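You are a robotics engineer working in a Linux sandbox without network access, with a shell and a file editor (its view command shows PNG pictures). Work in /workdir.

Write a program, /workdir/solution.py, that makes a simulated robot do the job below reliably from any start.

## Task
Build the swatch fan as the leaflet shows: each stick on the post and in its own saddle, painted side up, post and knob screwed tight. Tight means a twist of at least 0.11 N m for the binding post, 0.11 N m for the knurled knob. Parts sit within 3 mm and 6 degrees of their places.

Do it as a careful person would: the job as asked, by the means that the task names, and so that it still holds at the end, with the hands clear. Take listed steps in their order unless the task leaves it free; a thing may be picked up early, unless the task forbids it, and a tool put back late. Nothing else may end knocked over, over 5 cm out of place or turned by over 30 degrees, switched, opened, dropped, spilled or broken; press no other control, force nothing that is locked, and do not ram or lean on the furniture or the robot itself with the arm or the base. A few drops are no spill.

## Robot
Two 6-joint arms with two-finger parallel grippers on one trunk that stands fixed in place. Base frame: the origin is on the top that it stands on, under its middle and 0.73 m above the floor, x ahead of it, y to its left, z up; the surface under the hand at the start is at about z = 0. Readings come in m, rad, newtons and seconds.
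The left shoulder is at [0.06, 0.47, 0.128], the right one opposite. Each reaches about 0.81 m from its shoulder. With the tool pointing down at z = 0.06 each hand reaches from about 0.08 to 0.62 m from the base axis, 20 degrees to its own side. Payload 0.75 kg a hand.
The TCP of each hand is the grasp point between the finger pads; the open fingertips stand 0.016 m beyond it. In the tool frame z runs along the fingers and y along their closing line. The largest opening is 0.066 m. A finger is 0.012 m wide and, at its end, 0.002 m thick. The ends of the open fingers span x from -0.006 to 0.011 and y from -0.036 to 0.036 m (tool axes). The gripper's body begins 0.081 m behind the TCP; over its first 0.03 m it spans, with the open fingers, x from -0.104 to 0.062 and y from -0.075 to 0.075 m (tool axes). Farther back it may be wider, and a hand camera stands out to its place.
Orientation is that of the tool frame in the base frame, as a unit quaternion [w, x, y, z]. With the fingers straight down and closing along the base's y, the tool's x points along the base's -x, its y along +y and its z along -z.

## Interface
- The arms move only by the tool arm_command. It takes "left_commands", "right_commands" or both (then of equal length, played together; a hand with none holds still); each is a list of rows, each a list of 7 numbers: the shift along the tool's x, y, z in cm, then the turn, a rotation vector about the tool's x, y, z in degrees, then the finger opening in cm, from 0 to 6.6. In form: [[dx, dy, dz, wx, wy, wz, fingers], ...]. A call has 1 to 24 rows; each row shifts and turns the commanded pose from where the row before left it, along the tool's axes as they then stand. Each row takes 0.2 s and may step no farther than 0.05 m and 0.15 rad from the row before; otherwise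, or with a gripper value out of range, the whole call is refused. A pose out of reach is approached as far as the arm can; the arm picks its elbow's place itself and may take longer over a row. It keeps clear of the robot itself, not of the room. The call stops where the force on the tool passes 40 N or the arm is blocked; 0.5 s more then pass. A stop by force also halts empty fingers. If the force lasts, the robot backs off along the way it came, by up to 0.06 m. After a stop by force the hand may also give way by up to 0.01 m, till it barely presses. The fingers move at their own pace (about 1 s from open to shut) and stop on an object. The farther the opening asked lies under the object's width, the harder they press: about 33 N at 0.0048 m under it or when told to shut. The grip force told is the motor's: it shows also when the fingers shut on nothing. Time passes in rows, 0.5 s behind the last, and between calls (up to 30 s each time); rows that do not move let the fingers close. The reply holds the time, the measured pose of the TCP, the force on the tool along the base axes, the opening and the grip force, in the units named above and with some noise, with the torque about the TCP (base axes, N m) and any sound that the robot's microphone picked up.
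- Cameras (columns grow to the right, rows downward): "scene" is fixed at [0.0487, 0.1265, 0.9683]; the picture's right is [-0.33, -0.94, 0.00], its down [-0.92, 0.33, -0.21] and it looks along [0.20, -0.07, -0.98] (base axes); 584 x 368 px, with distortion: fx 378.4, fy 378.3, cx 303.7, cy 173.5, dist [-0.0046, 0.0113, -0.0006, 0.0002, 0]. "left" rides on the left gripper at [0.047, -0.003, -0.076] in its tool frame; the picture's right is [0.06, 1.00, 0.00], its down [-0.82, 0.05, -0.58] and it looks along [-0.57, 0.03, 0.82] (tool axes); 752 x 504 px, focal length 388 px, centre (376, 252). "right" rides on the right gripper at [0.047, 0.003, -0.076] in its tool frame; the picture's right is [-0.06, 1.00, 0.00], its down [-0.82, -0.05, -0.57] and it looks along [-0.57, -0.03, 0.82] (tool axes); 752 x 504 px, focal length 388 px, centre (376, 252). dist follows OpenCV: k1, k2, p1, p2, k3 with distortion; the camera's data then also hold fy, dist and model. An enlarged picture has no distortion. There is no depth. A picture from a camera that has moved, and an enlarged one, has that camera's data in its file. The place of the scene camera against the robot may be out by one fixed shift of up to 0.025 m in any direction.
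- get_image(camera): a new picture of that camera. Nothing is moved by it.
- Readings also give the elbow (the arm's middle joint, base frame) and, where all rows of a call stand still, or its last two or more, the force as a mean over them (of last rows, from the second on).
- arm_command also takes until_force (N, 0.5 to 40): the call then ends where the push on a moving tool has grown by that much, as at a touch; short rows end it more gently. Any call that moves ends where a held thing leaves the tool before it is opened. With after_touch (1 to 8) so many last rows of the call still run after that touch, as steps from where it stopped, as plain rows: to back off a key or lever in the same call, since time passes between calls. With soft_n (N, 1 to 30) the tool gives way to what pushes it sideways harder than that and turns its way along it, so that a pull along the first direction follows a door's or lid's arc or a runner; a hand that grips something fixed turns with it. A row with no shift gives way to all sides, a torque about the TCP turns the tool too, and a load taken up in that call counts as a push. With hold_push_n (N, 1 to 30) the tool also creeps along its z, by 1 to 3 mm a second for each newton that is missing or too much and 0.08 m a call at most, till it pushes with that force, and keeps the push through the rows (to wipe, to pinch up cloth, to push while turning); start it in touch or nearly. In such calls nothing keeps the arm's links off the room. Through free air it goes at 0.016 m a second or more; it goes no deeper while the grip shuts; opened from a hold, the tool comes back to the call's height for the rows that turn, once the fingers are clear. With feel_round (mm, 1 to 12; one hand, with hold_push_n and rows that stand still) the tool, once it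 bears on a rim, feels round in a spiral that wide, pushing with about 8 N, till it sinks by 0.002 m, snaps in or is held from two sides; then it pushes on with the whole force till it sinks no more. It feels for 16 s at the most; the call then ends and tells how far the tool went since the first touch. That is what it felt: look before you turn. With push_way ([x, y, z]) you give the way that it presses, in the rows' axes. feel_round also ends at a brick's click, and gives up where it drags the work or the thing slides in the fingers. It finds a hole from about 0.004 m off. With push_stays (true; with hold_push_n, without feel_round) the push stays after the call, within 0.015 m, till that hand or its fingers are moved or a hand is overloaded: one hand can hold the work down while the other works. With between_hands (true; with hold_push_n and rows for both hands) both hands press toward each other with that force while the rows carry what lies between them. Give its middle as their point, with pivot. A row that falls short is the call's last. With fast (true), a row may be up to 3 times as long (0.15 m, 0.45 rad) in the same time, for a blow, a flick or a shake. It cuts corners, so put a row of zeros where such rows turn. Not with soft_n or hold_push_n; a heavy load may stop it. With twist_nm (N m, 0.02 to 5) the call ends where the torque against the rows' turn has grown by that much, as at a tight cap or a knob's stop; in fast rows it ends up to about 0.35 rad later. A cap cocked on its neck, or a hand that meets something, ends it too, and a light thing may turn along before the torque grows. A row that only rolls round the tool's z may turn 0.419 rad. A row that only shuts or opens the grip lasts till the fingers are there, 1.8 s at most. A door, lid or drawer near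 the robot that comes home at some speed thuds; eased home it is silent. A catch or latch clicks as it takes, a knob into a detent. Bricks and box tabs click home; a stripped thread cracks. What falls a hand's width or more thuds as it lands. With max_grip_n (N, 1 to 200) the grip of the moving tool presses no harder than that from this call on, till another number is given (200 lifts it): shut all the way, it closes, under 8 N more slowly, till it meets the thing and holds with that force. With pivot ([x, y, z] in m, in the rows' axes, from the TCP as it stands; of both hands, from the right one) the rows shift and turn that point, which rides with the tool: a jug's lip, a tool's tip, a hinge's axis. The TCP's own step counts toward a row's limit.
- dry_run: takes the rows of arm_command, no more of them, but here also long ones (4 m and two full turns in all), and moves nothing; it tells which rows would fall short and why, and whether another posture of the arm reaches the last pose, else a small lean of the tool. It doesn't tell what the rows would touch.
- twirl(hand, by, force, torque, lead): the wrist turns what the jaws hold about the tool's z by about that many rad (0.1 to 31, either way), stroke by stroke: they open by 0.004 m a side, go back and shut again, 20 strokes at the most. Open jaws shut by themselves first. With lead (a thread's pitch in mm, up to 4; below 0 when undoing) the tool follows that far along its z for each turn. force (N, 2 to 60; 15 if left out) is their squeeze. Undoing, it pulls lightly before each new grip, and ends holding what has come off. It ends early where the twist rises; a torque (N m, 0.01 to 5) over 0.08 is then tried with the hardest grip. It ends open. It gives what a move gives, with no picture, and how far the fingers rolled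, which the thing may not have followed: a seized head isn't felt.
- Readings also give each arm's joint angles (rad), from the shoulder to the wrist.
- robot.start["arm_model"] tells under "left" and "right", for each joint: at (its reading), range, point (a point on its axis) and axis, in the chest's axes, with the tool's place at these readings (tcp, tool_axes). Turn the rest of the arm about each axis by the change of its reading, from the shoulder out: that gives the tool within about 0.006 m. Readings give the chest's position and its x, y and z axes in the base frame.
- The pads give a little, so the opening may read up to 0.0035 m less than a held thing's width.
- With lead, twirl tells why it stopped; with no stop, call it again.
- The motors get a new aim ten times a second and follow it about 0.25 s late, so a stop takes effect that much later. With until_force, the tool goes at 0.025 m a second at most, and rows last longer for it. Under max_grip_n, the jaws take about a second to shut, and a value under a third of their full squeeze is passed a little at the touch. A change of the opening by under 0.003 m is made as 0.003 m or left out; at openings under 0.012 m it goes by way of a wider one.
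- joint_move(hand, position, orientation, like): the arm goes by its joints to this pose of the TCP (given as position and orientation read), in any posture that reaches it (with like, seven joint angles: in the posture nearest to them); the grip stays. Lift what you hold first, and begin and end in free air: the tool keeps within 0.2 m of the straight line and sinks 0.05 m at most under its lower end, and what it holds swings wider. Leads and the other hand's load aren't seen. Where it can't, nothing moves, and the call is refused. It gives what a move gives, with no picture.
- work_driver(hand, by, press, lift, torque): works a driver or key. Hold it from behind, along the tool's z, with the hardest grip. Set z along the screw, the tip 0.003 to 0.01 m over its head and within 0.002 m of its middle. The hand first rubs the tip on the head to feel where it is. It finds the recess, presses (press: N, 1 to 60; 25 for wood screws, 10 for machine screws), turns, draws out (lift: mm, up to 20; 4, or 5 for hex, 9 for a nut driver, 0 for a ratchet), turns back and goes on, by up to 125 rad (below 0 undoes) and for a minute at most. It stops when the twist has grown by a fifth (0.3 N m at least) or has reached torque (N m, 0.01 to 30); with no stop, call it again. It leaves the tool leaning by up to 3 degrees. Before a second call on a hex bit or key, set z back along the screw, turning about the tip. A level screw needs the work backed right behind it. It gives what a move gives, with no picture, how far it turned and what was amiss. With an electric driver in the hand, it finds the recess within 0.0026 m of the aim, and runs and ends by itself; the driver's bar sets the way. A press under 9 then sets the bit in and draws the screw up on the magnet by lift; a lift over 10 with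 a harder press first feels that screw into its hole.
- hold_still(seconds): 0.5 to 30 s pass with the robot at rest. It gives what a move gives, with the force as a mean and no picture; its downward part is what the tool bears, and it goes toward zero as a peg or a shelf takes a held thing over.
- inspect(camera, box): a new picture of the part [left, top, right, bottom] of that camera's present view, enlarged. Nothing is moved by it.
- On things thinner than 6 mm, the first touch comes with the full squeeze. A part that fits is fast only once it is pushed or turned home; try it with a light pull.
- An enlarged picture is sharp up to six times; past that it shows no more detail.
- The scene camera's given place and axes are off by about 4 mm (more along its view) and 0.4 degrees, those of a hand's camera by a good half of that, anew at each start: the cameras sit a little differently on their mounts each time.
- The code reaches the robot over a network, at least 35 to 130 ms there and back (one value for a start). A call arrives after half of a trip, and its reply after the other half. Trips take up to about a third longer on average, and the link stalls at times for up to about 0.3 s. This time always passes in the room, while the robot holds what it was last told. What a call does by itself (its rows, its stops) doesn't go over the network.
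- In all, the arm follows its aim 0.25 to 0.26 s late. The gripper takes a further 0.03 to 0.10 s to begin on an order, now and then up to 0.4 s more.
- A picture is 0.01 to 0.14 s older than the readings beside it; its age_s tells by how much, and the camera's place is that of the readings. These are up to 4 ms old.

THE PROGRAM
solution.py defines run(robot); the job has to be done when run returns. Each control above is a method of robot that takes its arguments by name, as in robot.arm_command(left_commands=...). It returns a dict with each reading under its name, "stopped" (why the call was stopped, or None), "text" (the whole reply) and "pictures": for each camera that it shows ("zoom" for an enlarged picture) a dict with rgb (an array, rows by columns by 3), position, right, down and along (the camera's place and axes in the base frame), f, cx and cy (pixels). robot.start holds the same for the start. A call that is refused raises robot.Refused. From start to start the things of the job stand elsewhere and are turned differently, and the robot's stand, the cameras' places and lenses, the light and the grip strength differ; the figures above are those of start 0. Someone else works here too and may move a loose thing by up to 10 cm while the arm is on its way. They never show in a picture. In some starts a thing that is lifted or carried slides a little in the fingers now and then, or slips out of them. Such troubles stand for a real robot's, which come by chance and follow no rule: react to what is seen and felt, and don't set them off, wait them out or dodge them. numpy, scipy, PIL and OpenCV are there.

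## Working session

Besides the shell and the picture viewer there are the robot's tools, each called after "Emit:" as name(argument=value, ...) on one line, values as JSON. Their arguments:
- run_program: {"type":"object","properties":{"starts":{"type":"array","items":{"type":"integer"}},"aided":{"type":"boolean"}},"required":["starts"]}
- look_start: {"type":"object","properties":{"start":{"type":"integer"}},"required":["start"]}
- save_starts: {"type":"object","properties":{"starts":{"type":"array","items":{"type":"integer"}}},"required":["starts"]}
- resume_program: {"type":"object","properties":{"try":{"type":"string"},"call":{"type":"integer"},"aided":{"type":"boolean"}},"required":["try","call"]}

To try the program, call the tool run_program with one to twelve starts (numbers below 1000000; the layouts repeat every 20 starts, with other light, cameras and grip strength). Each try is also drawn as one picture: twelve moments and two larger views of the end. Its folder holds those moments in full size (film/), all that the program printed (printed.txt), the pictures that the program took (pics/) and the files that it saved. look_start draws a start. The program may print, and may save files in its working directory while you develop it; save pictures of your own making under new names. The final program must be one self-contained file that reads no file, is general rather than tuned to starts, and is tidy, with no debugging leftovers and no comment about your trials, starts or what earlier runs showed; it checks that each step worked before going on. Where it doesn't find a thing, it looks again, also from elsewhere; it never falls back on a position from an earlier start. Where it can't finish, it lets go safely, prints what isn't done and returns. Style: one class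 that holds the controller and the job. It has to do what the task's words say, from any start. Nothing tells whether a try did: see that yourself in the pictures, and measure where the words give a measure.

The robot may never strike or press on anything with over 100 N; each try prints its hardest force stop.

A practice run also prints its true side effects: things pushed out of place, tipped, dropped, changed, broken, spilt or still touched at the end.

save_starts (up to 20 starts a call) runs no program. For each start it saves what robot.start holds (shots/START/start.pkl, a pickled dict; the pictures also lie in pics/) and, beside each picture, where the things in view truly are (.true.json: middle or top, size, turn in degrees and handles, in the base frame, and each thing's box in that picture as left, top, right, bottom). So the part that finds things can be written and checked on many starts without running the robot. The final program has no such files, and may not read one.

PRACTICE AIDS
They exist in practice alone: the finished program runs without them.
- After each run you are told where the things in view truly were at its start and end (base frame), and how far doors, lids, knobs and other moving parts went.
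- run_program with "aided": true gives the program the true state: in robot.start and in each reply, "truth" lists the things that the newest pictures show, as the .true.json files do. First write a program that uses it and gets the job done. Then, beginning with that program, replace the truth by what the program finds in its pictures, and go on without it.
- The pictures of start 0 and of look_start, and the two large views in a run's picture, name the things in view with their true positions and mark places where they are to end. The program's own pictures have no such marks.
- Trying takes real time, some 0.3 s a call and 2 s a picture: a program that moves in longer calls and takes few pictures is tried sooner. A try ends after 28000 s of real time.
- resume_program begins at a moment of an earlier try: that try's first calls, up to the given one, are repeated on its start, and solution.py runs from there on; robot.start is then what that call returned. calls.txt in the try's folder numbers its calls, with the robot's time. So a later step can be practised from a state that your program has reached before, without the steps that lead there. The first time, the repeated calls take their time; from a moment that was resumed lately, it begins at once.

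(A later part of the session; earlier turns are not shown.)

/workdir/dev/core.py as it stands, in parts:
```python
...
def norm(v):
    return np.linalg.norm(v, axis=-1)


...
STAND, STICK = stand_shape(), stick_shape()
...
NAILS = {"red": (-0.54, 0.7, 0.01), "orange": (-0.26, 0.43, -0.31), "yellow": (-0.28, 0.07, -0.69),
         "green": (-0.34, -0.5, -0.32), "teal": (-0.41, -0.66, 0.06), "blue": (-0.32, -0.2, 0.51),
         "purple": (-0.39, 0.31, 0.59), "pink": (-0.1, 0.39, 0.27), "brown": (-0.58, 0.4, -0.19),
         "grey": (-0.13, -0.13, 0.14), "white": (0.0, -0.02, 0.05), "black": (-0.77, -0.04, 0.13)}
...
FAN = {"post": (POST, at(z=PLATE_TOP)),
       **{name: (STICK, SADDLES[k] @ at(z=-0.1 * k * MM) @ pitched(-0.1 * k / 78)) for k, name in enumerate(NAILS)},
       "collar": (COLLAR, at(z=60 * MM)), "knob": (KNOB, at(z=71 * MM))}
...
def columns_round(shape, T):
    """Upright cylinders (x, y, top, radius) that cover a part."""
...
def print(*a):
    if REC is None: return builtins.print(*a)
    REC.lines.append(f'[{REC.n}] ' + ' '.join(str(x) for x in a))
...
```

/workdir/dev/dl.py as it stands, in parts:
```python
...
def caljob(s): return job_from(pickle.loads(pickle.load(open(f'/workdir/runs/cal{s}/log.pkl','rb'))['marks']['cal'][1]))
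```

```bash
cd /workdir/dev && sed -n 420,470p p5_build.py; cat p4_job.py; cat harness.py
```

```text
            plan, held = self.carried
            with suppress(Setback):
                self.line(plan.arm, at(z=max(0, CLEAR_HEIGHT - 0.015 - plan.arm.hand[2, 3])) @ plan.arm.hand, pace=0.005)
            try:
                self.set_down(plan, held)
            except Setback:
                with suppress(Setback):
                    self.touch_down(plan.arm, at(z=-lowest_corner(plan.arm.hand)) @ plan.arm.hand)
        self.carried = None
        for arm in self.arms:
            with suppress(Setback):
                self.jaws(arm, arm.opening + JAW_ROOM)
                self.rise(arm)
                self.jaws(arm, OPEN)

    def persist(self, step, *details):
        """Do a step; after a setback, let go, look over the table and try again. Tells whether it worked."""
        for attempt in range(6):
            try:
                if attempt:
                    self.survey(self.chance.uniform(-0.03, 0.03, 2))
                step(*details)
                mark(details[0] if details else step.__name__)  #D
                return True
            except (Setback, self.robot.Refused) as reason:
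                print(f"Setback with {details}: {reason}")
                mark(f'{details[0] if details else step.__name__}_fail{attempt}')  #D
                if attempt >= 2: raise  #D
                self.recover()
        return False

    def build(self):
        """Fit the parts in their order."""
        for name in FAN:
            REC.tag = name  #D
            if name in self.built: continue  #D
            if self.built == ["post"]:
                self.persist(self.clear_the_way)
            if not self.persist(self.fit, name):
                return


class Setback(Exception):
    """A step did not work; the robot has to let go, look round and try again."""


class SwatchFan:
    """Controls both arms and builds the fan."""

    def __init__(self, robot):
        self.robot = robot
        self.arms = [make_arm(name, robot.start) for name in ("left", "right")]
        self.stand = None
        self.loose, self.built = {}, []
        self.carried = self.mounted = None
        self.marks, self.clutter = np.zeros((0, 2)), np.zeros((0, 2))
        self.chance = np.random.default_rng(0)
        self.note(robot.start)

    # -------------------------------------------------------------- readings and moves

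    def note(self, reply):
        """Take in a reply's readings; the fine reading of the pose sharpens those of the joints."""
        for arm in self.arms:
            q = np.array(reply[arm.name + "_joint angles"])[JOINTS]
            w, x, y, z = reply[arm.name + "_orientation"]
            read = pose(reply[arm.name + "_position"], Rotation.from_quat([x, y, z, w]).as_rotvec())
            T, jacobian, _ = chain(arm, q)
            weighted = jacobian.T * np.repeat([36, 1], 3)
            arm.q = q + np.linalg.solve(weighted @ jacobian + np.eye(6), weighted @ base_step(T, read))
            arm.hand = true_pose(arm, arm.q)
            arm.opening, arm.twist = reply[arm.name + "_opening"], reply[arm.name + "_ft_torque"][2]
        return reply

    def send(self, arm, rows, **options):
        """Play the rows; tells why the robot stopped short of their end, or None."""
        for first in range(0, len(rows), 24):
            reply = self.note(self.robot.arm_command(**{arm.name + "_commands": rows[first:first + 24]}, **options))
            if any(w in reply['text'].split('truth')[0] for w in ('thud', 'crack', 'click', 'sound', 'heard')): print('  SOUND', [l for l in reply['text'].split('\n') if not l.startswith(('left', 'right', 'time', 'chest', 'truth'))])  #D
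            if "out of reach" in reply["text"]:
                print([l for l in reply['text'].split('\n') if 'out of reach' in l])  #D
                self.reset_aim(arm)
                raise Setback(f"the {arm.name} arm fell short")
            if reply["stopped"]:
                arm.aim = arm.q
                self.reset_aim(arm)
                print('  stop:', reply["stopped"][:75], reply[arm.name + "_ft_force"], reply[arm.name + "_ft_torque"])  #D
                if not {"until_force", "twist_nm"} & set(options) or "left the tool" in reply["stopped"]:
                    raise Setback(reply["stopped"])
                return reply["stopped"]
        return None

    @staticmethod
    def aim_for(arm, q, way=0):
        """The joint aim that brings the arm to rest at q when its joints come from this way."""
        torque = chain(arm, q)[2]
        return q + (FRICTION + LOAD_FRICTION * abs(torque)) * way - SOFTNESS * torque

    def reset_aim(self, arm, q=None):
        """Tell the robot outright what it should aim at, so that rows start from a known pose."""
        aim = self.aim_for(arm, arm.q if q is None else q)
        T = chain(arm, aim)[0]
        x, y, z, w = Rotation.from_matrix(T[:3, :3]).as_quat().tolist()
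        with suppress(self.robot.Refused):
            self.note(self.robot.joint_move(hand=arm.name, position=T[:3, 3].tolist(), orientation=[w, x, y, z],
                                            like=np.insert(aim, 2, 0).tolist()))
            arm.aim = aim

    def drive(self, arm, postures, pace=0.04, **options):
        """Move the joints through these postures, making up for their friction and sag.

        A slow move first takes up the joints' slack, so that they all set off together."""
        ways = np.clip(np.diff([arm.q, *postures], axis=0) / 0.002, -1, 1)
        aims = [self.aim_for(arm, q, way) for q, way in zip(postures, ways)]
        taut = self.aim_for(arm, arm.q, ways[0]) if pace < 0.015 and not options else arm.aim
        rows = rows_between(arm, [arm.aim, taut], 0.04) * (taut is not arm.aim) + rows_between(arm, [taut, *aims], pace)
        arm.aim = aims[-1]
        return self.send(arm, rows, **options)

    def line(self, arm, T, pace=0.02, **options):
        """Move the tool to T along a straight line."""
        step, start = base_step(arm.hand, T), arm.hand
        count = int(max(norm(step[:3]) / 0.01, norm(step[3:]) / 0.1)) + 1
        postures = [arm.q]
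        for share in np.arange(1, count + 1) / count:
            between = pose(start[:3, 3] + share * step[:3], share * step[3:]) @ pose(-start[:3, 3]) @ start
            postures.append(posture_for(arm, between, postures[-1]))
            if postures[-1] is None:
                raise Setback(f"the {arm.name} arm cannot reach along a line")
        return self.drive(arm, postures[1:], pace, **options)

    def travel(self, arm, goal):
        """Go to this posture with the tool on a straight line, turning it as the joints allow."""
        start, end = arm.hand[:3, 3], true_pose(arm, goal)[:3, 3]
        count = int(norm(end - start) / 0.1 + abs(goal - arm.q).max() / 0.8) + 1
        postures = []
        for share in np.arange(1, count) / count:
            q = arm.q + share * (goal - arm.q)
            T = true_pose(arm, q)
            T[:3, 3] = start + share * (end - start)
            straightened = posture_for(arm, T, q)
            postures.append(q if straightened is None or abs(straightened - q).max() > 1 else straightened)
        return self.drive(arm, postures + [goal])

    @staticmethod
    def above(arm, q, height=CLEAR_HEIGHT):
        """The posture that has the tool as at q but up at this height, drawn in if it is out of reach there."""
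        T = true_pose(arm, q)
        T[2, 3] = max(T[2, 3], height)
        inwards = np.r_[arm.points[0, :2] - T[:2, 3], 0]
        postures = (posture_for(arm, pose(share * inwards) @ T, q) for share in np.arange(0, 0.3, 0.02))
        return next((posture for posture in postures if posture is not None), q)

    def rise(self, arm):
        if arm.hand[2, 3] < CLEAR_HEIGHT - 0.01:
            self.travel(arm, self.above(arm, arm.q))

    def go(self, arm, T):
        """Bring the tool to T from above, with the other arm out of the way."""
        goal = posture_for(arm, T)
        if goal is None:
            raise Setback(f"the {arm.name} arm cannot reach the place")
        self.park(self.arms[arm is self.arms[0]])
        self.rise(arm)
        self.travel(arm, self.above(arm, goal))
        if T[2, 3] < CLEAR_HEIGHT:
            self.travel(arm, goal)
        if norm(arm.hand[:3, 3] - T[:3, 3]) > 0.025:
            raise Setback(f"the {arm.name} arm fell short")
        self.reset_aim(arm)

    def settle(self, arm, T, within=0.6 * MM):
        """Correct the tool's pose in small moves till it rests at T, asking a little less each time."""
        for tolerance in within * (1 + np.arange(10) / 8):
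            miss = base_step(arm.hand, T)
            if norm(miss * (1, 1, 0.6, 0.05, 0.05, 0.05)) < tolerance:
                return
            self.line(arm, T)
            arm.aim = arm.aim - 0.3 * np.linalg.solve(chain(arm, arm.q)[1], base_step(arm.hand, T))

    def touch_down(self, arm, T, force=9):
        """Go down towards T till something stops the tool; tells how far above T that was."""
        for _ in range(4):
            before = arm.hand[2, 3]
            if not self.line(arm, T, pace=0.002, until_force=force):
                break
            if before - arm.hand[2, 3] < 0.7 * MM:
                break
        return arm.hand[2, 3] - T[2, 3]

    def roll(self, arm, goal, step, lead=0.0, **options):
        """Turn the tool about its own axis till the wrist is at this angle, advancing by lead in each turn."""
        angle = goal - arm.spin * arm.aim[5]
        count, advance = int(abs(angle) / step) + 1, lead * angle / (2 * np.pi)
        T, jacobian, _ = chain(arm, arm.aim)
        arm.aim = arm.aim + np.linalg.solve(jacobian, np.r_[advance * T[:3, 2], angle * T[:3, 2]])
        if options: print('  roll', round(angle, 2), 'from', round(arm.q[5], 2))  #D
        return self.send(arm, [[0, 0, advance * 100 / count, 0, 0, angle / count / DEG, arm.jaws * 100]] * count, **options)

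    def jaws(self, arm, opening):
        arm.jaws = min(opening, OPEN)
        self.send(arm, [[0] * 6 + [arm.jaws * 100]])

    def look(self, arm):
        picture = self.robot.get_image(camera=arm.name)["pictures"][arm.name]
        return self.view_of(arm, picture, arm.q, arm.opening)

    @staticmethod
    def view_of(arm, picture, q, opening):
        hand = true_pose(arm, q)
        view = make_view(picture, hand @ arm.mount, [apply(hand, o) for o in both_fingers(FINGER_OUTLINE, opening)])
        view.source = picture, q, opening
        return view

    def park(self, arm):
        home = hand_pose((0.25, 0.42 * arm.side, 0.3), 0)
        if norm(arm.hand[:3, 3] - home[:3, 3]) > 0.03:
            self.rise(arm)
            with suppress(Setback):
                self.travel(arm, posture_for(arm, home))
            if norm(arm.hand[:3, 3] - home[:3, 3]) > 0.03:
                self.reset_aim(arm, posture_for(arm, home))
            if norm(arm.hand[:3, 3] - home[:3, 3]) > 0.03:
                raise Setback(f"the {arm.name} arm cannot get out of the way")

    # -------------------------------------------------------------- calibration

    def survey_poses(self, arm, shift=(0, 0)):
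        """Poses high over the table from which the hand's camera sees it all between them."""
        plan = [(0.25, 0.16, -90), (0.2, 0.3, -90), (0.28, 0.04, -90), (0.16, 0.2, 0), (0.3, 0.24, 0),
                (0.2, 0.2, -150), (0.2, 0.14, 60), (0.22, 0.29, 150)]
        poses = [hand_pose((x + shift[0], (y + shift[1]) * arm.side, 0.3), yaw * DEG * arm.side, -20 * DEG) for x, y, yaw in plan]
        return [q for q in (posture_for(arm, T) for T in poses) if q is not None]

    def find_mount(self, arm, views):
        """Find where the camera really sits on the hand, from the fingers' edges in its pictures."""
        found = []
        for picture, _, opening in (view.source for view in views):
            edges = along_lines(np.concatenate(both_fingers(FINGER_EDGES, opening)), 0.7 * MM)
            view = make_view(picture, np.eye(4), [])
            fit = fit_edges(view, inverse(arm.mount), edges, inverse(arm.mount), [2.5 * MM] * 3 + [0.15 * DEG] * 3,
                            (12, 8, 5, 3, 2, 1.5, 1, 0.7))
            found.append(local_step(arm.mount, inverse(fit.T)))
        arm.mount = nudged(arm.mount, np.median(found, 0))

    def learn_faults(self, sightings):
        """Fit both arms' faults and the stand's place to where the cameras have seen the stand."""
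        size = len(FAULT_SIZES)

        def misses(x):
            out = [x[:-3]]
            for arm, q, seen in sightings:
                faults = FAULT_SIZES * x[:size] if arm is self.arms[0] else FAULT_SIZES * x[size:-3]
                miss = local_step(at(x[-3], x[-2], 0, x[-1]), true_pose(arm, q, faults) @ arm.mount @ seen)
                miss = miss / np.repeat([0.5 * MM, 0.15 * DEG], 3) / max(1, norm(seen[:3, 3]) / 0.2) ** 1.5
                out.append(miss / (1 + miss @ miss / 50) ** 0.25)
            return np.concatenate(out)

        guess = np.r_[np.concatenate([arm.faults / FAULT_SIZES for arm in self.arms]),
                      self.stand[:2, 3], yaw_of(self.stand)]
        x = least_squares(misses, guess, x_scale=np.r_[np.ones(2 * size), 0.01, 0.01, 0.02], ftol=1e-3, max_nfev=12).x
        self.stand = at(x[-3], x[-2], 0, x[-1])
        for arm, faults in zip(self.arms, np.split(x[:-3], 2)):
            arm.faults = FAULT_SIZES * faults
            arm.hand = true_pose(arm, arm.q)

    def stand_poses(self, arm, count=9):
        """Postures, as unlike each other as can be, from which the camera looks at the stand."""
        middle = apply(self.stand, (0.03, 0, 0.02))
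        choice = []
        for yaw, height, lean, roll in np.random.default_rng(0).uniform((-125, 0.13, -20, -12), (125, 0.19, 28, 12), (150, 4)):
            T = hand_pose((0, 0, height), yaw * DEG, lean * DEG) @ pose(turn=(roll * DEG, 0, 0))
            camera = T @ arm.mount
            sight = camera[:3, :3] @ (0, 0.08, 1)
            T[:3, 3] += middle - camera[:3, 3] - sight * (middle[2] - camera[2, 3]) / sight[2]
            hand = apply(T, [(0, 0, 0), (0, 0, -0.2)])
            if norm(hand[:, :2]).min() > 0.16 and hand[:, 0].max() < middle[0] + 0.06 and norm(T[:3, 3] - middle) < 0.26:
                choice.append(posture_for(arm, T))
        choice = np.array([q for q in choice if q is not None]).reshape(-1, 6)
        chosen = [arm.q]
        for _ in range(min(count, len(choice))):
            unlike = norm((choice[:, None] - chosen) * [1, 1, 1, 2, 1, 0.6]).min(1)
            chosen.append(choice[unlike.argmax()])
        return sorted(chosen[1:], key=lambda q: q[5])

    def calibrate(self):
        """Survey the table, find the stand, and learn from it how far the arms' readings are out."""
        for arm in self.arms:
            self.reset_aim(arm)
            self.park(arm)
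        sightings, survey = [], []
        for arm in self.arms:
            views = []
            for q in self.survey_poses(arm):
                self.travel(arm, q)
                views.append(self.look(arm))
            self.find_mount(arm, views)
            survey += [(arm, view.source) for view in views]
            for view in (self.view_of(arm, *view.source) for view in views):
                rough = [fit_shape(view, STAND, T, [30 * MM] * 3 + [10 * DEG] * 3, 20 * MM, level=False)
                         for T in scan(table_map([view], PLATE_TOP, 4 * MM), STAND[:1], np.arange(0, 360, 6) * DEG, 4)]
                fit = hunt_shape(view, STAND, max(rough, key=lambda fit: fit.score).T) if rough else None
                print('first', arm.name, [round(r.score, 2) for r in rough], fit.score, fit.count)  #D
                if fit and fit.score > 0.45 and fit.count > 150:
                    break
            else:
                raise RuntimeError("the stand was not found")
            if self.stand is None:
                self.stand = at(*fit.T[:2, 3], 0, yaw_of(fit.T))
            sightings.append((arm, view.source[1], inverse(view.camera) @ fit.T))
            self.learn_faults(sightings)
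            for k, q in enumerate(self.stand_poses(arm)):
                self.travel(arm, q)
                view = self.look(arm)
                fit = fit_shape(view, STAND, self.stand, [10 * MM] * 3 + [4 * DEG] * 3, 20 * MM, level=False)
                s0 = fit.score  #D
                if fit.score < 0.55:
                    fit = hunt_shape(view, STAND, fit.T)
                print(arm.name, k, round(s0, 2), round(fit.score, 2), fit.count, (local_step(self.stand, fit.T) / np.repeat([MM, DEG], 3)).round(1))  #D
                if fit.score > 0.45:
                    sightings.append((arm, arm.q, inverse(view.camera) @ fit.T))
                    self.learn_faults(sightings)
            self.travel(arm, self.survey_poses(arm)[0])
            self.park(arm)
        self.take_stock([self.view_of(arm, *source) for arm, source in survey])


# ======================= development harness =======================
import pickle, time, base64, zlib, traceback, builtins
np.set_printoptions(precision=2, suppress=True, linewidth=200)
class Rec:
    def __init__(s, robot):
        s.r = robot; s.start = robot.start; s.Refused = robot.Refused; s.log = []; s.tag = ''; s.truth = {}; s.job = None; s.n = 0
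        s.last = robot.start; s.lines = []
    def __getattr__(s, name):
        def call(**k):
            r = getattr(s.r, name)(**k); s.n += 1
            e = {a: b for a, b in r.items() if a != 'pictures'}
            e['pictures'] = {c: dict(p, rgb=None, png=cv2.imencode('.png', p['rgb'])[1]) for c, p in r.get('pictures', {}).items()}
            if 'left_position' in r: s.last = r
            st = {a.name: dict(q=a.q, aim=a.aim, opening=a.opening, faults=a.faults, mount=a.mount) for a in s.job.arms} if s.job else None
            s.log.append(dict(name=name, args=k, reply=e, tag=s.tag, state=st, n=s.n))
            return r
        return call
    def save(s, **extra):
        st = {a: b for a, b in s.start.items()}
        pickle.dump(dict(start=st, log=s.log, **extra), open('log.pkl', 'wb'))
        open('out.txt', 'w').write('\n'.join(s.lines))
REC = None
U6 = np.repeat([MM, DEG], 3)
def print(*a):
    if REC is None: return builtins.print(*a)
    REC.lines.append(f'[{REC.n}] ' + ' '.join(str(x) for x in a))
def state_of(job):
    st = {k: v for k, v in vars(job).items() if k not in ('robot', 'survey', 'sightings')}
    if st.get('carried'): st['carried'] = (SimpleNamespace(**{**vars(st['carried'][0]), 'shape': 'lying' if st['carried'][0].shape is LYING_POST else st['carried'][0].name}), st['carried'][1])
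    if 'loose' in st: st['loose'] = {n: SimpleNamespace(T=p.T, shape='lying' if p.shape is LYING_POST else n) for n, p in st['loose'].items()}
    return st
def job_from(st, robot=None):
    job = SwatchFan.__new__(SwatchFan); vars(job).update(st); job.robot = robot
    for a in job.arms: a.spin = np.sign(a.axes[5] @ a.tool[:3, 2])
    job.loose = {n: SimpleNamespace(T=p.T, shape=LYING_POST if p.shape == 'lying' else FAN[n][0]) for n, p in job.loose.items()}
    job.carried = st.get('carried'); job.mounted = st.get('mounted')
    if job.mounted: job.mounted.shape = FAN[job.mounted.name][0]
    if job.carried: job.carried[0].shape = LYING_POST if job.carried[0].shape == 'lying' else FAN[job.carried[0].name][0]
    return job
def mark(name):
    REC.marks[name] = (getattr(REC.job, 'calls0', 0) + REC.n, pickle.dumps(dict(state_of(REC.job), calls0=getattr(REC.job, 'calls0', 0) + REC.n)))
def harness(robot, body, state=None):
    global REC
    REC = rec = Rec(robot); t = time.process_time(); rec.marks = {}
    if state is None: job = SwatchFan(rec)
    else:
        job = job_from(pickle.loads(zlib.decompress(base64.b64decode(state))), rec)
    rec.job = job
    try: body(job, rec)
    except Exception: builtins.print(traceback.format_exc()[-200:]); print(traceback.format_exc())
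    finally:
        builtins.print('built', len(job.built), [l[:90] for l in rec.lines if 'Setback with' in l], 'calls', rec.n, 'cpu', round(time.process_time() - t))
        rec.save(state=state_of(job), marks=rec.marks)
def zoom(job, arm, X, half):
    hand = true_pose(arm, arm.q); v = SimpleNamespace(camera=hand @ arm.mount, focal=387.9, centre=np.array([376, 252.]))
    u, w = project(v, X); hv = half * 504 / 752; u = np.clip(u, half, 752 - half); w = np.clip(w, hv, 504 - hv)
    p = job.robot.inspect(camera=arm.name, box=[int(u - half), int(w - hv), int(u + half), int(w + hv)])['pictures']['zoom']
    return job.view_of(arm, p, arm.q, arm.opening)
def aim_at(arm, X, yaw, lean, dist, row=0.0, roll=0):
    T = hand_pose((0, 0, 0), yaw * DEG, lean * DEG) @ pose(turn=(roll * DEG, 0, 0)); C = T @ arm.mount
    s = C[:3, :3] @ (0, row, 1); T[:3, 3] += np.array(X) - C[:3, 3] - s / norm(s) * dist
    return T
```

```bash
cd /workdir/dev && cat p2_vis.py p2b_find.py p3_arm.py
```

```text
# ------------------------------------------------------------------ fitting shapes to pictures

def make_view(picture, camera, blocked):
    """A picture with its camera's pose; blocked are outlines (base frame) that hide part of it."""
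    rgb = picture["rgb"]
    view = SimpleNamespace(rgb=rgb, camera=camera, focal=picture["f"],
                           centre=np.array([picture["cx"], picture["cy"]]) - 0.5,
                           smooth=cv2.GaussianBlur(rgb.astype(np.float32) + 25, (0, 0), 0.7))
    mask = np.zeros(rgb.shape[:2], np.uint8)
    for outline in blocked:
        cv2.fillPoly(mask, [np.round(project(view, outline)).astype(np.int32)], 1)
    view.free = cv2.dilate(mask, np.ones((9, 9), np.uint8)) == 0
    view.free[:3] = view.free[-3:] = view.free[:, :3] = view.free[:, -3:] = False
    view.white = np.percentile(view.smooth[view.free][::50], 75, axis=0)
    return view


def project(view, points):
    local = (np.asarray(points) - view.camera[:3, 3]) @ view.camera[:3, :3]
    return local[..., :2] / np.maximum(local[..., 2:], 0.005) * view.focal + view.centre


def in_sight(view, pixels):
    height, width = view.free.shape
    return view.free[np.clip(pixels[..., 1], 0, height - 1).astype(int),
                     np.clip(pixels[..., 0], 0, width - 1).astype(int)]


def lookup(image, pixels):
    return cv2.remap(image, pixels.astype(np.float32), None, cv2.INTER_LINEAR,
                     borderMode=cv2.BORDER_REPLICATE)


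def hidden(points, eye, shape):
    """Which points have a solid of the shape between them and the eye."""
    out = np.zeros(len(points), bool)
    for part in shape:
        planes = part.planes @ inverse(part.frame)
        near = points @ planes[:, :3].T + planes[:, 3] + 0.02 * MM
        far = planes[:, :3] @ eye + planes[:, 3] + 0.02 * MM
        maybe = np.flatnonzero(~((near > 0) & (far > 0)).any(1) & ~out)
        near = near[maybe]
        crossing = near / (near - far + 1e-12)
        enter = np.where(near > 0, crossing, 0).max(1)
        leave = np.where(far > 0, crossing, 1).min(1)
        out[maybe] = (leave - enter) * norm(points[maybe] - eye) > 0.1 * MM
    return out


def along_lines(ends, spacing):
    """Points spread along these line pieces, and the lines' directions there."""
    span = ends[:, 1] - ends[:, 0]
    length = norm(span)
    marks = np.arange(spacing / 2, length.sum(), spacing)
    piece = np.searchsorted(np.cumsum(length), marks)
    share = 1 - (np.cumsum(length)[piece] - marks) / length[piece]
    return ends[piece, 0] + span[piece] * share[:, None], span[piece] / length[piece, None]


def visible_edges(shape, eye, spacing, screens=()):
    """Points on the shape's outline and creases that can be seen from the eye."""
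    ends = []
    for part in shape:
        facing = part.sides @ np.r_[apply(inverse(part.frame), eye), 1] > 0
        ends.append(apply(part.frame, part.ends[(facing[:, 0] != facing[:, 1]) | (part.sharp & facing.any(1))]))
    points, ways = along_lines(np.concatenate(ends), spacing)
    seen = ~hidden(points, eye, [*shape, *screens])
    return points[seen], ways[seen]


def edges_in_picture(view, T, edges):
    """The edge points that fall in the free part of the picture, their pixels and directions."""
    points, ways = edges
    pixels = project(view, apply(T, points))
    along = project(view, apply(T, points + MM * ways)) - pixels
    distance = norm(apply(T, points) - view.camera[:3, 3])
    keep = in_sight(view, pixels) & (norm(along) > 0.25 * MM * view.focal / distance)
    return points[keep], pixels[keep], along[keep] / norm(along[keep])[:, None]


def contrast_steps(view, pixels, along, reach):
    """Where the picture changes across each edge point, within reach, and how clearly (0 to 1)."""
    across = along @ [[0, 1], [-1, 0]]
    offsets = np.arange(-reach - 1.5, reach + 2, 0.5)
    lines = pixels[:, None] + offsets[:, None] * across[:, None]
    profile = sum(lookup(view.smooth, lines + side * along[:, None]) for side in (-1.5, 0, 1.5))
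    slope = norm(profile[:, 2:] - profile[:, :-2])
    before, here, after = slope[:, :-2], slope[:, 1:-1], slope[:, 2:]
    peak = (here > before) & (here >= after)
    fine = np.where(peak, 0.25 * (before - after) / np.minimum(before - 2 * here + after, -1e-9), 0)
    clearness = np.clip((here / norm(profile[:, 2:-2]) - 0.015) / 0.08, 0, 1)
    return across, offsets[2:-2] + fine, clearness * peak


def fit_edges(view, T, edges, expected, spread, widths):
    """Move T till the edges lie on the picture's, for each width of the search in turn.

    spread says how far the pose may be from the expected one along and about its own axes."""
    stiffness = np.diag(1 / np.square(spread))
    result = SimpleNamespace(T=T, score=0.0, count=0, doubt=np.array(spread, float))
    for width in widths:
        points, pixels, along = edges_in_picture(view, result.T, edges)
        if len(points) < 8:
            return SimpleNamespace(T=T, score=0.0, count=0, doubt=np.array(spread, float))
        across, offsets, clearness = contrast_steps(view, pixels, along, int(2.5 * width + 2))
        slopes = np.stack([((project(view, apply(nudged(result.T, 1e-5 * axis), points)) - pixels) * across).sum(1)
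                           for axis in np.eye(6)], 1) / 1e-5
        off, step = local_step(expected, result.T), np.zeros(6)
        shape_error = 0.25 * MM * view.focal / norm(apply(result.T, points.mean(0)) - view.camera[:3, 3])
        variance = 5 * width ** 2 + len(points) / 10 * shape_error ** 2
        for _ in range(6):
            share = clearness * np.exp(-0.5 * ((offsets - (slopes @ step)[:, None]) / width) ** 2)
            total = share.sum(1)
            trust = total / (total + 0.3)
            weighted = slopes.T * (trust / variance)
            system = weighted @ slopes + stiffness
            step = np.linalg.solve(system, weighted @ ((share * offsets).sum(1) / (total + 1e-9)) - stiffness @ off)
        result = SimpleNamespace(T=nudged(result.T, step), score=trust.mean(), count=len(points),
                                 doubt=np.sqrt(np.diag(np.linalg.inv(system))))
    return result


def edge_field(image, blur, full=0.04):
    """Each pixel's edge direction, as the cosine and sine of twice its angle, times its clearness."""
    image = cv2.GaussianBlur(np.log(image), (0, 0), blur)
    dx, dy = (cv2.Sobel(image, cv2.CV_32F, *order) * (blur / 8) for order in ((1, 0), (0, 1)))
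    cosine, sine = (dy * dy - dx * dx).mean(2), (-2 * dx * dy).mean(2)
    size = np.sqrt(np.hypot(cosine, sine)) + 1e-6
    return np.dstack([cosine, sine]) * (np.clip(size / full, 0, 1) / size ** 2)[..., None]


def doubled(along):
    return np.c_[along[:, 0] ** 2 - along[:, 1] ** 2, 2 * along[:, 0] * along[:, 1]]


def slide_into_place(view, T, edges, reach, level):
    """T shifted by up to reach pixels to where its edges match best; level keeps its height."""
    points, pixels, along = edges_in_picture(view, T, edges)
    if len(points) < 8:
        return T
    stride = max(1, int(np.ceil(reach / 20)))
    field = edge_field(view.smooth, 0.6 * stride + 0.4) * view.free[..., None]
    pad = 20 * stride + 1
    field = np.pad(field, ((pad, pad), (pad, pad), (0, 0)))
    half = int(reach // stride) * stride
    match = sum(np.maximum(field[v - half:v + half + 1:stride, u - half:u + half + 1:stride] @ way, 0)
                for (u, v), way in zip(np.round(pixels).astype(int) + pad, doubled(along)))
    row, column = np.unravel_index(match.argmax(), match.shape)
    middle = apply(T, points.mean(0))
    ray = view.camera[:3, :3] @ np.r_[(project(view, middle) + np.array([column, row]) * stride - half
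                                       - view.centre) / view.focal, 1]
    sight = middle - view.camera[:3, 3]
    if level:
        return pose(ray * sight[2] / ray[2] - sight) @ T
    eye = pose(view.camera[:3, 3])
    return eye @ pose(turn=cross(sight / norm(sight), ray / norm(ray))) @ inverse(eye) @ T


def fit_shape(view, shape, expected, spread, off_by=3 * MM, screens=(), level=True):
    """Find the shape's pose in the picture, up to off_by from where it is expected."""
    per_pixel = norm(expected[:3, 3] - view.camera[:3, 3]) / view.focal

    def edges_at(T, spacing):
        back = inverse(T)
        return visible_edges(shape, apply(back, view.camera[:3, 3]), spacing * per_pixel, placed(screens, back))

    T, edges = expected, edges_at(expected, 6)
    reach = off_by / per_pixel
    if reach > 7:
        T = slide_into_place(view, T, edges, reach, level)
    widths = [w for w in (9, 6, 4, 2.5) if w <= max(2.5, reach / (2 if level else 4))]
    T = fit_edges(view, T, edges, expected, spread, widths[-2:] if level else widths).T
    return fit_edges(view, T, edges_at(T, 4), expected, spread, (1.5, 1.0, 0.7))


def best(candidates):
    return max(candidates, key=lambda candidate: candidate.score)


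def fit_held(view, shape, T):
    """Find a part that is expected in the fingers at T, though it may have slid or swung there."""
    def attempt(guess):
        return fit_shape(view, shape, guess, [2 * MM, 0.7 * MM, 2 * MM, 2 * DEG, 4 * DEG, 3 * DEG], 4 * MM, level=False)

    fit = attempt(T)
    if fit.score < 0.5:
        other = best(attempt(T @ at(z=rise * MM, yaw=yaw * DEG) @ pitched(pitch * DEG)) for pitch in (-16, -8, 0, 8, 16)
                     for yaw in ((-5, 0, 5) if shape is STICK else (0,)) for rise in (0, 4))
        return other if other.score > fit.score + 0.08 else fit
    return fit


def hunt_shape(view, shape, guess):
    """Fit the shape where the camera's own pose is in doubt, by trying tilts round the guess."""
    def attempt(T):
        return fit_shape(view, shape, T, [30 * MM] * 3 + [10 * DEG] * 3, 20 * MM, level=False)

    fit = attempt(guess)
    for _ in range(4):
        other = best(attempt(nudged(fit.T, np.r_[0, 0, 0, 6 * DEG * axis])) for axis in [*np.eye(3), *-np.eye(3)])
        if other.score < fit.score + 0.01:
            break
        fit = other
    return fit


def table_map(views, height, scale, low=(-0.08, -0.52), high=(0.64, 0.52)):
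    """The pictures merged on the level plane at this height, those from straight above counting most.

    The map holds the edges, and how much each spot stands out from what lies round it."""
    x, y = np.meshgrid(*(np.arange(a, b, scale) for a, b in zip(low, high)))
    points = np.dstack([x, y, np.full_like(x, height)])
    layers, total = np.array([0, 0, 1e-4]), 1e-4
    for view in views:
        eye = view.camera[:3, 3]
        per_metre, pixels = view.focal / (eye[2] - height), project(view, points)
        ground = cv2.medianBlur(view.rgb, 2 * int(25 * MM * per_metre) + 1) + np.float32(25)
        odd = np.clip(abs(np.log(view.smooth / ground)).max(2) / 0.35, 0, 1) ** 1.5
        image = lookup(cv2.GaussianBlur(np.dstack([view.smooth, odd]), (0, 0), 0.4 * scale * per_metre), pixels)
        slant = norm(points[..., :2] - eye[:2]) / (eye[2] - height)
        weight = cv2.erode(in_sight(view, pixels).astype(np.uint8), np.ones((3, 3))) * np.exp(-(slant / 0.6) ** 2)
        layers = layers + np.dstack([edge_field(image[..., :3], 0.8, 0.07), image[..., 3]]) * weight[..., None]
        total = total + weight[..., None]
    *edges, odd = cv2.split((layers / total).astype(np.float32))
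    return SimpleNamespace(edges=edges, odd=odd, points=points, scale=scale)


def peaks(plan, score, count):
    """Rows and columns of the highest local peaks of a score over a table map."""
    apart = 2 * int(12 * MM / plan.scale) + 1
    cells = np.argwhere((score == cv2.dilate(score, np.ones((apart, apart)))) & (score > 0.08))
    return sorted(map(tuple, cells), key=lambda cell: -score[cell])[:count]


def scan(plan, shape, yaws, count):
    """The level poses at which the shape's outline matches a table map best."""
    points, ways = visible_edges(shape, np.array([0, 0, 50.0]), plan.scale / 2)
    flat = abs(ways[:, 2]) < 0.7
    points, ways = points[flat], ways[flat] / norm(ways[flat, :2])[:, None]
    half = int(norm(points[:, :2]).max() / plan.scale) + 2
    scores = []
    for yaw in yaws:
        cells = np.round(apply(at(yaw=yaw), points)[:, :2] / plan.scale).astype(int) + half
        kernel = np.zeros((2 * half + 1, 2 * half + 1, 2), np.float32)
        np.add.at(kernel, (cells[:, 1], cells[:, 0]), doubled(apply(at(yaw=yaw), ways)) / len(cells))
        scores.append(sum(cv2.filter2D(layer, -1, part, borderType=cv2.BORDER_CONSTANT)
                          for layer, part in zip(plan.edges, cv2.split(kernel))))
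    which = np.argmax(scores, 0)
    return [at(*plan.points[cell][:2], 0, yaws[which[cell]]) for cell in peaks(plan, np.max(scores, 0), count)]


def spots(plan, count):
    """Small things on a table map: their places, the ways in which something sticks out, the clutter round them."""
    steps = np.arange(-16, 17) * plan.scale
    radius = np.hypot(*np.meshgrid(steps, steps))
    core, band = radius < 13 * MM, abs(radius - 26 * MM) < 5 * MM
    rays = circle(1, 72)[:, None] * np.arange(16, 56, 2)[:, None] * MM / plan.scale
    for cell in peaks(plan, cv2.filter2D(plan.odd, -1, core / core.sum() - band / band.sum()), count):
        around = lookup(plan.odd, rays + cell[::-1])
        reach = np.sqrt(around).mean(1)
        ways = np.flatnonzero((reach > 0.3) & (reach >= np.max([np.roll(reach, k) for k in range(-2, 3)], 0)))
        yield at(*plan.points[cell][:2]), ways * 5 * DEG, around.mean()


# ------------------------------------------------------------------ recognising the parts

def level(shift, rise, turn):
    """The spread of a pose that is known to be level."""
    return [shift, shift, rise, 0.1 * DEG, 0.1 * DEG, turn]


def corners(shape):
    return np.concatenate([apply(part.frame, part.ends.reshape(-1, 3)) for part in shape])


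def tints(view, points, white):
    """How light, how red and how blue the picture is at these points, compared with white."""
    red, green, blue = np.log(lookup(view.smooth, project(view, points)[None])[0] / white).T
    return np.c_[(red + green + blue) / 3, red - green, blue - green]


def misfits(view, T):
    """For each nail of the leaflet, how unlike it the stick at T is."""
    shaft = apply(T, MM * np.array([(x, y, 3) for x in range(45, 90, 5) for y in (-2, 2)]))
    white = np.median(lookup(view.smooth, project(view, shaft)[None])[0], 0)
    nail = tints(view, apply(T, NAIL_POINTS), white)
    nail = np.median(nail[nail[:, 0] <= np.median(nail[:, 0])], 0)
    nail = np.r_[nail[0] / 2, nail[1:] / (0.6 + norm(nail[1:]))]
    dull = norm(np.median(tints(view, shaft, view.white), 0).clip(None, (0, 1, 1)))
    return norm(nail - list(NAILS.values())) + max(dull - 0.2, 0)


def material(view, T):
    """Tells whether a small round part at T is of brass, black or of steel."""
    disc = np.vstack([np.c_[circle(radius * MM), np.full(24, 10 * MM)] for radius in (6, 9, 12)])
    light, _, blue = tints(view, apply(T, disc), view.white).T
    return "brass" if np.percentile(blue, 15) < -0.2 else "black" if np.median(light[:48]) < -0.75 else "steel"


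def confirm(views, shape, guess, off_by):
    """Fit the shape in the three views that show it best; the score is their mean, less if they are few."""
    outline = apply(guess, corners(shape))
    views = sorted((view for view in views if in_sight(view, project(view, outline)).mean() > 0.95),
                   key=lambda view: norm(view.camera[:2, 3] - outline.mean(0)[:2]))
    sight = SimpleNamespace(shape=shape, T=guess, score=0.0, views=[])
    for view in views[:3]:
        if sight.views:
            fit = fit_shape(view, shape, sight.T, level(3 * MM, 2 * MM, 2 * DEG), 4 * MM)
        else:
            fit = fit_shape(view, shape, guess, level(5 * MM, 2 * MM, 6 * DEG), off_by)
            sight.T = fit.T
            if fit.score < 0.4:
                break
        sight.views.append((view, fit.T))
        sight.score += fit.score / (len(views[:3]) + 0.3)
    return sight


def axis_of(T, length=128 * MM):
    return apply(T, [(r, 0, 0) for r in np.linspace(0, length, 17)])


def columns_round(shape, T):
    """Upright cylinders (x, y, top, radius) that cover a part."""
    if shape is STICK:
        return [(x, y, z + 5 * MM, 7 * MM) for x, y, z in axis_of(T)]
    if shape is LYING_POST:
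        return [(*apply(T, (x * MM, 0, z * MM)), r * MM) for x, z, r in ((6, 26, 14), (35, 12, 10), (58, 8, 10))]
    return [(*apply(T, (0, 0, 68 * MM if shape is POST else 14 * MM)), 13 * MM)]


def gap(points, others):
    """The least distance over the table between two sets of points."""
    return norm(np.atleast_2d(points)[:, None, :2] - np.atleast_2d(others)[:, :2]).min()


def find_sticks(views, names, taken):
    """The named sticks among those that lie in the views, away from the taken points."""
    if not names:
        return {}
    plan = table_map(views, 18 * MM, 2 * MM)
    guesses = scan(plan, placed(STICK, at(-60 * MM)), np.arange(0, 360, 4) * DEG, 45)
    sights = []
    for sight in sorted((confirm(views, STICK, T @ at(-60 * MM, 0, 15 * MM), 6 * MM) for T in guesses),
                        key=lambda sight: -sight.score):
        if sight.score > 0.4 and gap(axis_of(sight.T), taken) > 12 * MM:
            sight.misfits = np.median([misfits(*seen) for seen in sight.views], 0)
            if sight.misfits.min() < 0.4:
                sights.append(sight)
                taken = np.vstack([taken, axis_of(sight.T)])
    wanted = [list(NAILS).index(name) for name in names]
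    costs = np.array([sight.misfits[wanted] - sight.score for sight in sights]).reshape(-1, len(names))
    return {names[column]: sights[row] for row, column in zip(*linear_sum_assignment(np.minimum(costs, -0.1)))
            if costs[row, column] < -0.1}


def find_small_parts(plan, views, names, taken):
    """The named ones of post, collar and knob, where they lie in the views away from the taken points."""
    found = {}
    for T, ways, clutter in spots(plan, 60):
        if gap(T[:3, 3], taken) < 18 * MM:
            continue
        kinds = [("knob", KNOB, T, "brass", 0.5), ("collar", COLLAR, T, "black", 0.5), ("post", POST, T, "steel", 0.46)]
        kinds += [("post", LYING_POST, T @ at(yaw=way) @ at(-6 * MM), None, 0.39) for way in ways]
        for name, shape, guess, stuff, least in kinds:
            if name in names:
                sight = confirm(views, shape, guess, 12 * MM)
                sight.score -= 0.3 * clutter
                stuffs = [material(*seen) for seen in sight.views]
                right_stuff = stuff is None or stuff == "brass" in stuffs or stuff in stuffs and "brass" not in stuffs
                if right_stuff and sight.score > (found[name].score if name in found else least):
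                    found[name] = sight
    return found


# ------------------------------------------------------------------ the arms

JOINTS = [0, 1, 3, 4, 5, 6]                                    # the third reading is no joint
FRICTION = 1e-3 * np.array([5, 0.3, 1, 2, 1.2, 5.6])           # rad that a joint trails its aim,
LOAD_FRICTION = 1e-3 * np.array([0, 1.6, 1.85, 0, 0, 0])       # and so much more for each N m on it
SOFTNESS = 1e-3 * np.array([0, 2.75, 2.7, 10, 6.3, 0])         # rad that it gives for each N m
# How large the faults of the readings may be: each joint's zero and its bending under weight,
# the place of the arm's foot, and the place of the tool on the wrist.
FAULT_SIZES = np.r_[[0.04] * 6, 1e-6, [0.01] * 4, 1e-6, [3 * MM] * 3, [0.008] * 3, [2 * MM] * 3, [0.008] * 3]


def make_arm(name, start):
    model, picture = start["arm_model"][name], start["pictures"][name]
    chest = from_axes(start["chest position"], start["chest axes"])
    axes = np.array(model["axis"])[JOINTS] @ chest[:3, :3].T
    tool = chest @ from_axes(model["tcp"], model["tool_axes"])
    camera = from_axes(picture["position"], [picture[k] for k in ("right", "down", "along")])
    zero, points = np.array(model["at"])[JOINTS], apply(chest, model["point"])[JOINTS]
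    return SimpleNamespace(name=name, side=1 if name == "left" else -1, zero=zero, tool=tool,
                           axes=axes / norm(axes)[:, None], points=points, spin=np.sign(axes[5] @ tool[:3, 2]),
                           wrist=apply(inverse(tool), points[4]), reach=norm(np.diff(points[[1, 2, 4]], axis=0)).sum(),
                           limits=np.array(model["range"])[JOINTS], mount=inverse(tool) @ camera,
                           faults=np.zeros(len(FAULT_SIZES)), q=zero, aim=zero, jaws=OPEN, opening=OPEN, twist=0.0)


def chain(arm, q):
    """The tool's pose as the robot reckons it, its Jacobian, and gravity's torque at each joint."""
    T, axes, points = np.eye(4), np.zeros((6, 3)), np.zeros((6, 3))
    for k in range(6):
        axes[k], points[k] = T[:3, :3] @ arm.axes[k], apply(T, arm.points[k])
        joint = pose(turn=arm.axes[k] * (q[k] - arm.zero[k]))
        joint[:3, 3] = arm.points[k] - joint[:3, :3] @ arm.points[k]
        T = T @ joint
    T = T @ arm.tool
    centres = np.array([(points[1] + 2 * points[2]) / 3, (points[2] + points[4]) / 2, apply(T, (-0.01, 0, -0.11))])
    borne = np.array([0.8, 0.75, 0.85]) * (np.arange(6)[:, None] <= [1, 2, 5])
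    moments = borne @ centres - borne.sum(1)[:, None] * points
    torque = 9.81 * (axes[:, 1] * moments[:, 0] - axes[:, 0] * moments[:, 1])
    return T, np.vstack([cross(axes, T[:3, 3] - points).T, axes.T]), torque


def true_pose(arm, q, faults=None):
    """Where the tool really is when the joints read q."""
    zero, bend, foot, wrist = np.split(arm.faults if faults is None else faults, 4)
    return nudged(nudged(np.eye(4), foot) @ chain(arm, q + zero + bend * chain(arm, q)[2])[0], wrist)


def posture_for(arm, T, near=None):
    """The joint readings that put the tool at T, or None where the arm cannot do that with ease."""
    q = near
    if q is None:
        def bearing(v):
            return np.arctan2(v[1], v[0])
        swing = bearing(T[:3, 3] - 0.2 * T[:3, 2] - arm.points[0]) - bearing(arm.points[4] - arm.points[0])
        q = np.array([arm.zero[0] + arm.axes[0, 2] * wrapped(swing), 0.3, 1.3, 0, 1.5, 0])
        q[5] = arm.spin * yaw_of(inverse(chain(arm, q)[0]) @ T)
    if norm(apply(T, arm.wrist) - arm.points[1]) > arm.reach + 0.03:
        return None
    for _ in range(25):
        miss, jacobian = base_step(true_pose(arm, q), T), chain(arm, q)[1]
        if abs(miss).max() < 3e-5:
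            q = np.r_[q[:5], wrapped(q[5])]
            inside = (q > arm.limits[:, 0] + 0.02).all() and (q < arm.limits[:, 1] - 0.02).all()
            return q if inside and q[2] > STRAIGHTEST_ELBOW and q[4] > STRAIGHTEST_WRIST else None
        step = np.linalg.solve(jacobian.T @ jacobian + 1e-6 * np.eye(6), jacobian.T @ miss)
        q = q + step * min(1, 0.4 / abs(step).max())
    return None


def rows_between(arm, aims, pace):
    """Rows that take the command through these joint aims, at most pace metres at a time."""
    rows = []
    for first, last in zip(aims, aims[1:]):
        count = 1
        while True:
            poses = [chain(arm, q)[0] for q in np.linspace(first, last, count + 1)]
            steps = np.array([local_step(A, B) for A, B in zip(poses, poses[1:])])
            excess = max(norm(steps[:, :3]).max() / pace, norm(steps[:, 3:]).max() / 0.14)
            if excess <= 1:
                break
            count = int(np.ceil(count * excess))
        rows += [[*(step[:3] * 100), *(step[3:] / DEG), arm.jaws * 100] for step in steps]
    return [[float(number) for number in row] for row in rows]


def hand_spheres(opening):
    """Spheres (x, y, z, radius) that cover the fingers, their rail, the camera, its bracket and the wrist."""
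    side = opening / 2 / MM
    half = [(3, side + 2, 10, 6), (2, side + 7, -10, 13), (0, side + 12, -40, 22), (0, 50, -96, 24), (0, 18, -96, 24),
            (50, 0, -88, 18), (-50, 0, -124, 28), (-80, 0, -124, 28), (0, 0, -150, 38), (0, 0, -200, 40)]
    return MM * np.vstack([half, np.array(half) * (1, -1, 1, 1)])


def room_for_hand(T, opening, columns):
    """The gap between a hand at T and the table or the nearest of these columns (x, y, top, radius)."""
    spheres = hand_spheres(opening)
    centres, radii = apply(T, spheres[:, :3]), spheres[:, 3]
    beside = np.maximum(norm(centres[:, None, :2] - columns[:, :2]) - columns[:, 3], 0)
    gaps = np.hypot(beside, np.maximum(centres[:, None, 2] - columns[:, 2], 0)).min(1) - radii
    bulky = radii > 15 * MM
    return min(np.where(bulky | (gaps < 0), gaps, gaps + 10 * MM).min(), (centres[:, 2] - radii)[bulky].min() + 10 * MM)
```

View /workdir/start0/pics/000_scene.png

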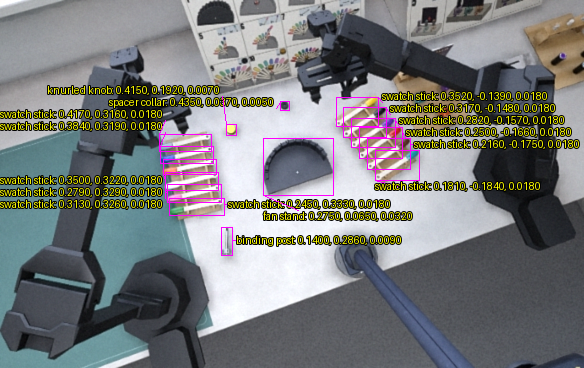

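```bash
cd /workdir/dev && cat t24.py && timeout 550 python t24.py 1 2 5 8 2>&1 | cut -c1-220
```

```text
from dl import *
import core
core.print=lambda *a:None
f=lambda p:f"{p.arm.name[0]}{round(np.arctan2(p.grip[0,2],-p.grip[2,2])/DEG)}:{round(p.merit)}"
for s in map(int,sys.argv[1:]):
    j=caljob(s); t=time.time(); out=[]
    j.take=lambda p:None
    def sd(p,h): out.append(f'[{p.name} {f(p)} {(j.loose[p.name].T[:2,3]*1e3).round()}>{(p.place[:2,3]*1e3).round()}]'); return p.place
    j.set_down=sd
    for name in FAN:
        if j.built==['post']: j.clear_the_way(); out.append('|')
        p=j.make_ready(name)
        if p is None: out.append(name+' FAIL')
        elif p.merit<22: out.append(name+' '+f(p))
        j.loose.pop(name); j.built.append(name)
    builtins.print(s,' '.join(out).replace('.',''),round(time.time()-t),flush=True)
1 [post r0:38 [171 -60]>[177  69]] [post l-28:27 [177  69]>[348  63]] [blue l0:32 [257 101]>[358 170]] [grey l0:37 [291  92]>[ 63 140]] | 10
2 [post r20:36 [ 309 -150]>[  93 -144]] [post r-35:33 [  93 -144]>[ 133 -153]] [blue l0:32 [203 108]>[323 190]] [grey r12:36 [236  95]>[ 350 -282]] [knob l0:39 [327  19]>[110  90]] | 12
5 [post l0:38 [342  -1]>[146 113]] [post l-35:37 [146 113]>[333 -72]] [green r12:30 [229  93]>[  94 -213]] | 11
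8 [post r-28:22 [118   5]>[378   2]] [white l0:33 [286 145]>[134 268]] [pink l0:32 [251 148]>[ 88 140]] | 7
```

```bash
cd /workdir/dev && cat dl.py | head -60; cat > t31.py <<'EOF'
from dl import *
import core
core.print=lambda *a:None
for s in map(int,sys.argv[1:]):
    j=caljob(s); out=[]
    names=list(FAN)
    for n,p in j.loose.items():
        if n=='post': continue
        own=np.array(columns_round(p.shape,p.T))
        w=[]
        for m in names[1:names.index(n)]:
            if m not in NAILS: continue
            c=np.array(columns_round(STICK,j.stand@FAN[m][1]))
            d=norm(own[:,None,:2]-c[:,:2])-own[:,None,3]-c[:,3]
            i,k=np.unravel_index(d.argmin(),d.shape)
            if d.min()<0.012: w.append(f'{m}:{d.min()*1e3:.0f}(own {i*8},its {k*8})')
        if w: out.append(f'{n}: '+' '.join(w))
    builtins.print(s,' | '.join(out))
EOF
python t31.py $(seq 0 19)
```

```text
from core import *
import pickle,sys,time
np.set_printoptions(precision=2,suppress=True,linewidth=200)
U=np.repeat([MM,DEG],3)
def load(run): return pickle.load(open(f'/workdir/runs/{run}/log.pkl','rb'))
def views(d,tag=None,final=True,name=None):
    out=[]; arms={a.name:a for a in d['state']['arms']}; truth=None
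    for e in d['log']:
        for c,p in e['reply']['pictures'].items():
            if (tag is None or e['tag']==tag or (callable(tag) and tag(e['tag']))) and e['args'].get('camera') in arms and name in(None,e['name']):
                p=dict(p,rgb=cv2.imdecode(p['png'],1)); h=e['args']['camera']; st=e['state'][h]
                v=SwatchFan.view_of(arms[h],p,st['q'],st['opening']); v.e=e; v.arm=arms[h]; v.hand=true_pose(arms[h],st['q']); v.n=e['n']; out.append(v)
    return out
def mont(ims,cols,sc=1,out='/workdir/tmp/m.png'):
    ims=[cv2.resize(i,None,fx=sc,fy=sc,interpolation=cv2.INTER_AREA if sc<1 else cv2.INTER_CUBIC) if sc!=1 else i for i in ims]
    h=max(i.shape[0] for i in ims); w=max(i.shape[1] for i in ims); rows=(len(ims)+cols-1)//cols
    M=np.zeros((rows*h,cols*w,3),np.uint8)
    for k,i in enumerate(ims):
        if i.ndim==2: i=np.dstack([i]*3)
        M[k//cols*h:k//cols*h+i.shape[0],k%cols*w:k%cols*w+i.shape[1]]=i
    cv2.imwrite(out,M[...,::-1])
def draw(v,items,sc=1,gamma=1,crop=None,text=None):
    im=cv2.resize((255*(v.rgb/255.)**gamma).astype(np.uint8),None,fx=sc,fy=sc,interpolation=cv2.INTER_CUBIC); allp=[]
    for (shape,T),col in zip(items,[(255,0,0),(0,200,0),(0,80,255),(255,0,255)]*9):
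        pp=norm(T[:3,3]-v.camera[:3,3])/v.focal
        P=apply(T,visible_edges(shape,apply(inverse(T),v.camera[:3,3]),pp*3/sc)[0]); uv=project(v,P); uv=uv[in_sight(v,uv)]; uv=((uv+.5)*sc).astype(int); im[uv[:,1],uv[:,0]]=col; allp.append(uv)
    if crop:
        uv=allp[0] if len(allp[0]) else np.array([[376,252]]); c=(uv.min(0)+uv.max(0))//2; w,h=crop; x=int(np.clip(c[0]-w//2,0,max(0,im.shape[1]-w))); y=int(np.clip(c[1]-h//2,0,max(0,im.shape[0]-h))); im=im[y:y+h,x:x+w].copy()
    if text: cv2.putText(im,str(text),(4,14),0,.5,(255,0,0),1)
    return im
def truth(d):
    out={}
    for t in d['start'].get('truth',[]): out.setdefault(t['name'],[]).append(t)
    return out
CAL={s:(f'010_start{s}' if s in(0,8) else f'014_start{s}' if s<7 else f'017_start{s}') for s in range(20)}
def all_truth(d):
    T={}
    for e in [dict(reply=d['start'])]+d['log']:
        for t in e['reply'].get('truth',[]) or []: T.setdefault(t['name'],{}).setdefault(tuple(np.round(t['centre'],3)),t)
    return {k:list(v.values()) for k,v in T.items()}
def caljob(s): return job_from(pickle.loads(pickle.load(open(f'/workdir/runs/cal{s}/log.pkl','rb'))['marks']['cal'][1]))
0 
1 blue: red:2(own 0,its 128) | grey: red:8(own 0,its 128) orange:-1(own 0,its 128)
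2 blue: red:9(own 0,its 128) | grey: red:4(own 0,its 128) orange:5(own 0,its 128) | knob: teal:-1(own 0,its 128)
3 collar: blue:11(own 0,its 128) purple:-13(own 0,its 128)
4 
5 green: red:-7(own 0,its 128)
6 collar: purple:-7(own 0,its 128)
7 knob: white:-10(own 0,its 128) black:4(own 0,its 128) | collar: teal:5(own 0,its 128) blue:-1(own 0,its 128)
8 white: red:3(own 0,its 128) orange:8(own 0,its 128) | pink: red:8(own 0,its 128)
9 black: white:8(own 0,its 128)
10 knob: orange:-8(own 0,its 128)
11 knob: green:10(own 0,its 128)
12 
13 
14 collar: teal:1(own 0,its 120) blue:-10(own 0,its 120)
15 knob: pink:0(own 0,its 128)
16 
17 blue: orange:8(own 0,its 128) | white: red:8(own 0,its 128) | orange: red:1(own 0,its 128)
18 blue: red:-4(own 0,its 128) | grey: orange:1(own 0,its 128) | collar: blue:2(own 0,its 128) purple:-0(own 0,its 128)
19 green: red:-10(own 0,its 128) | pink: orange:6(own 0,its 128) | knob: teal:11(own 0,its 128) blue:-8(own 0,its 128)
```

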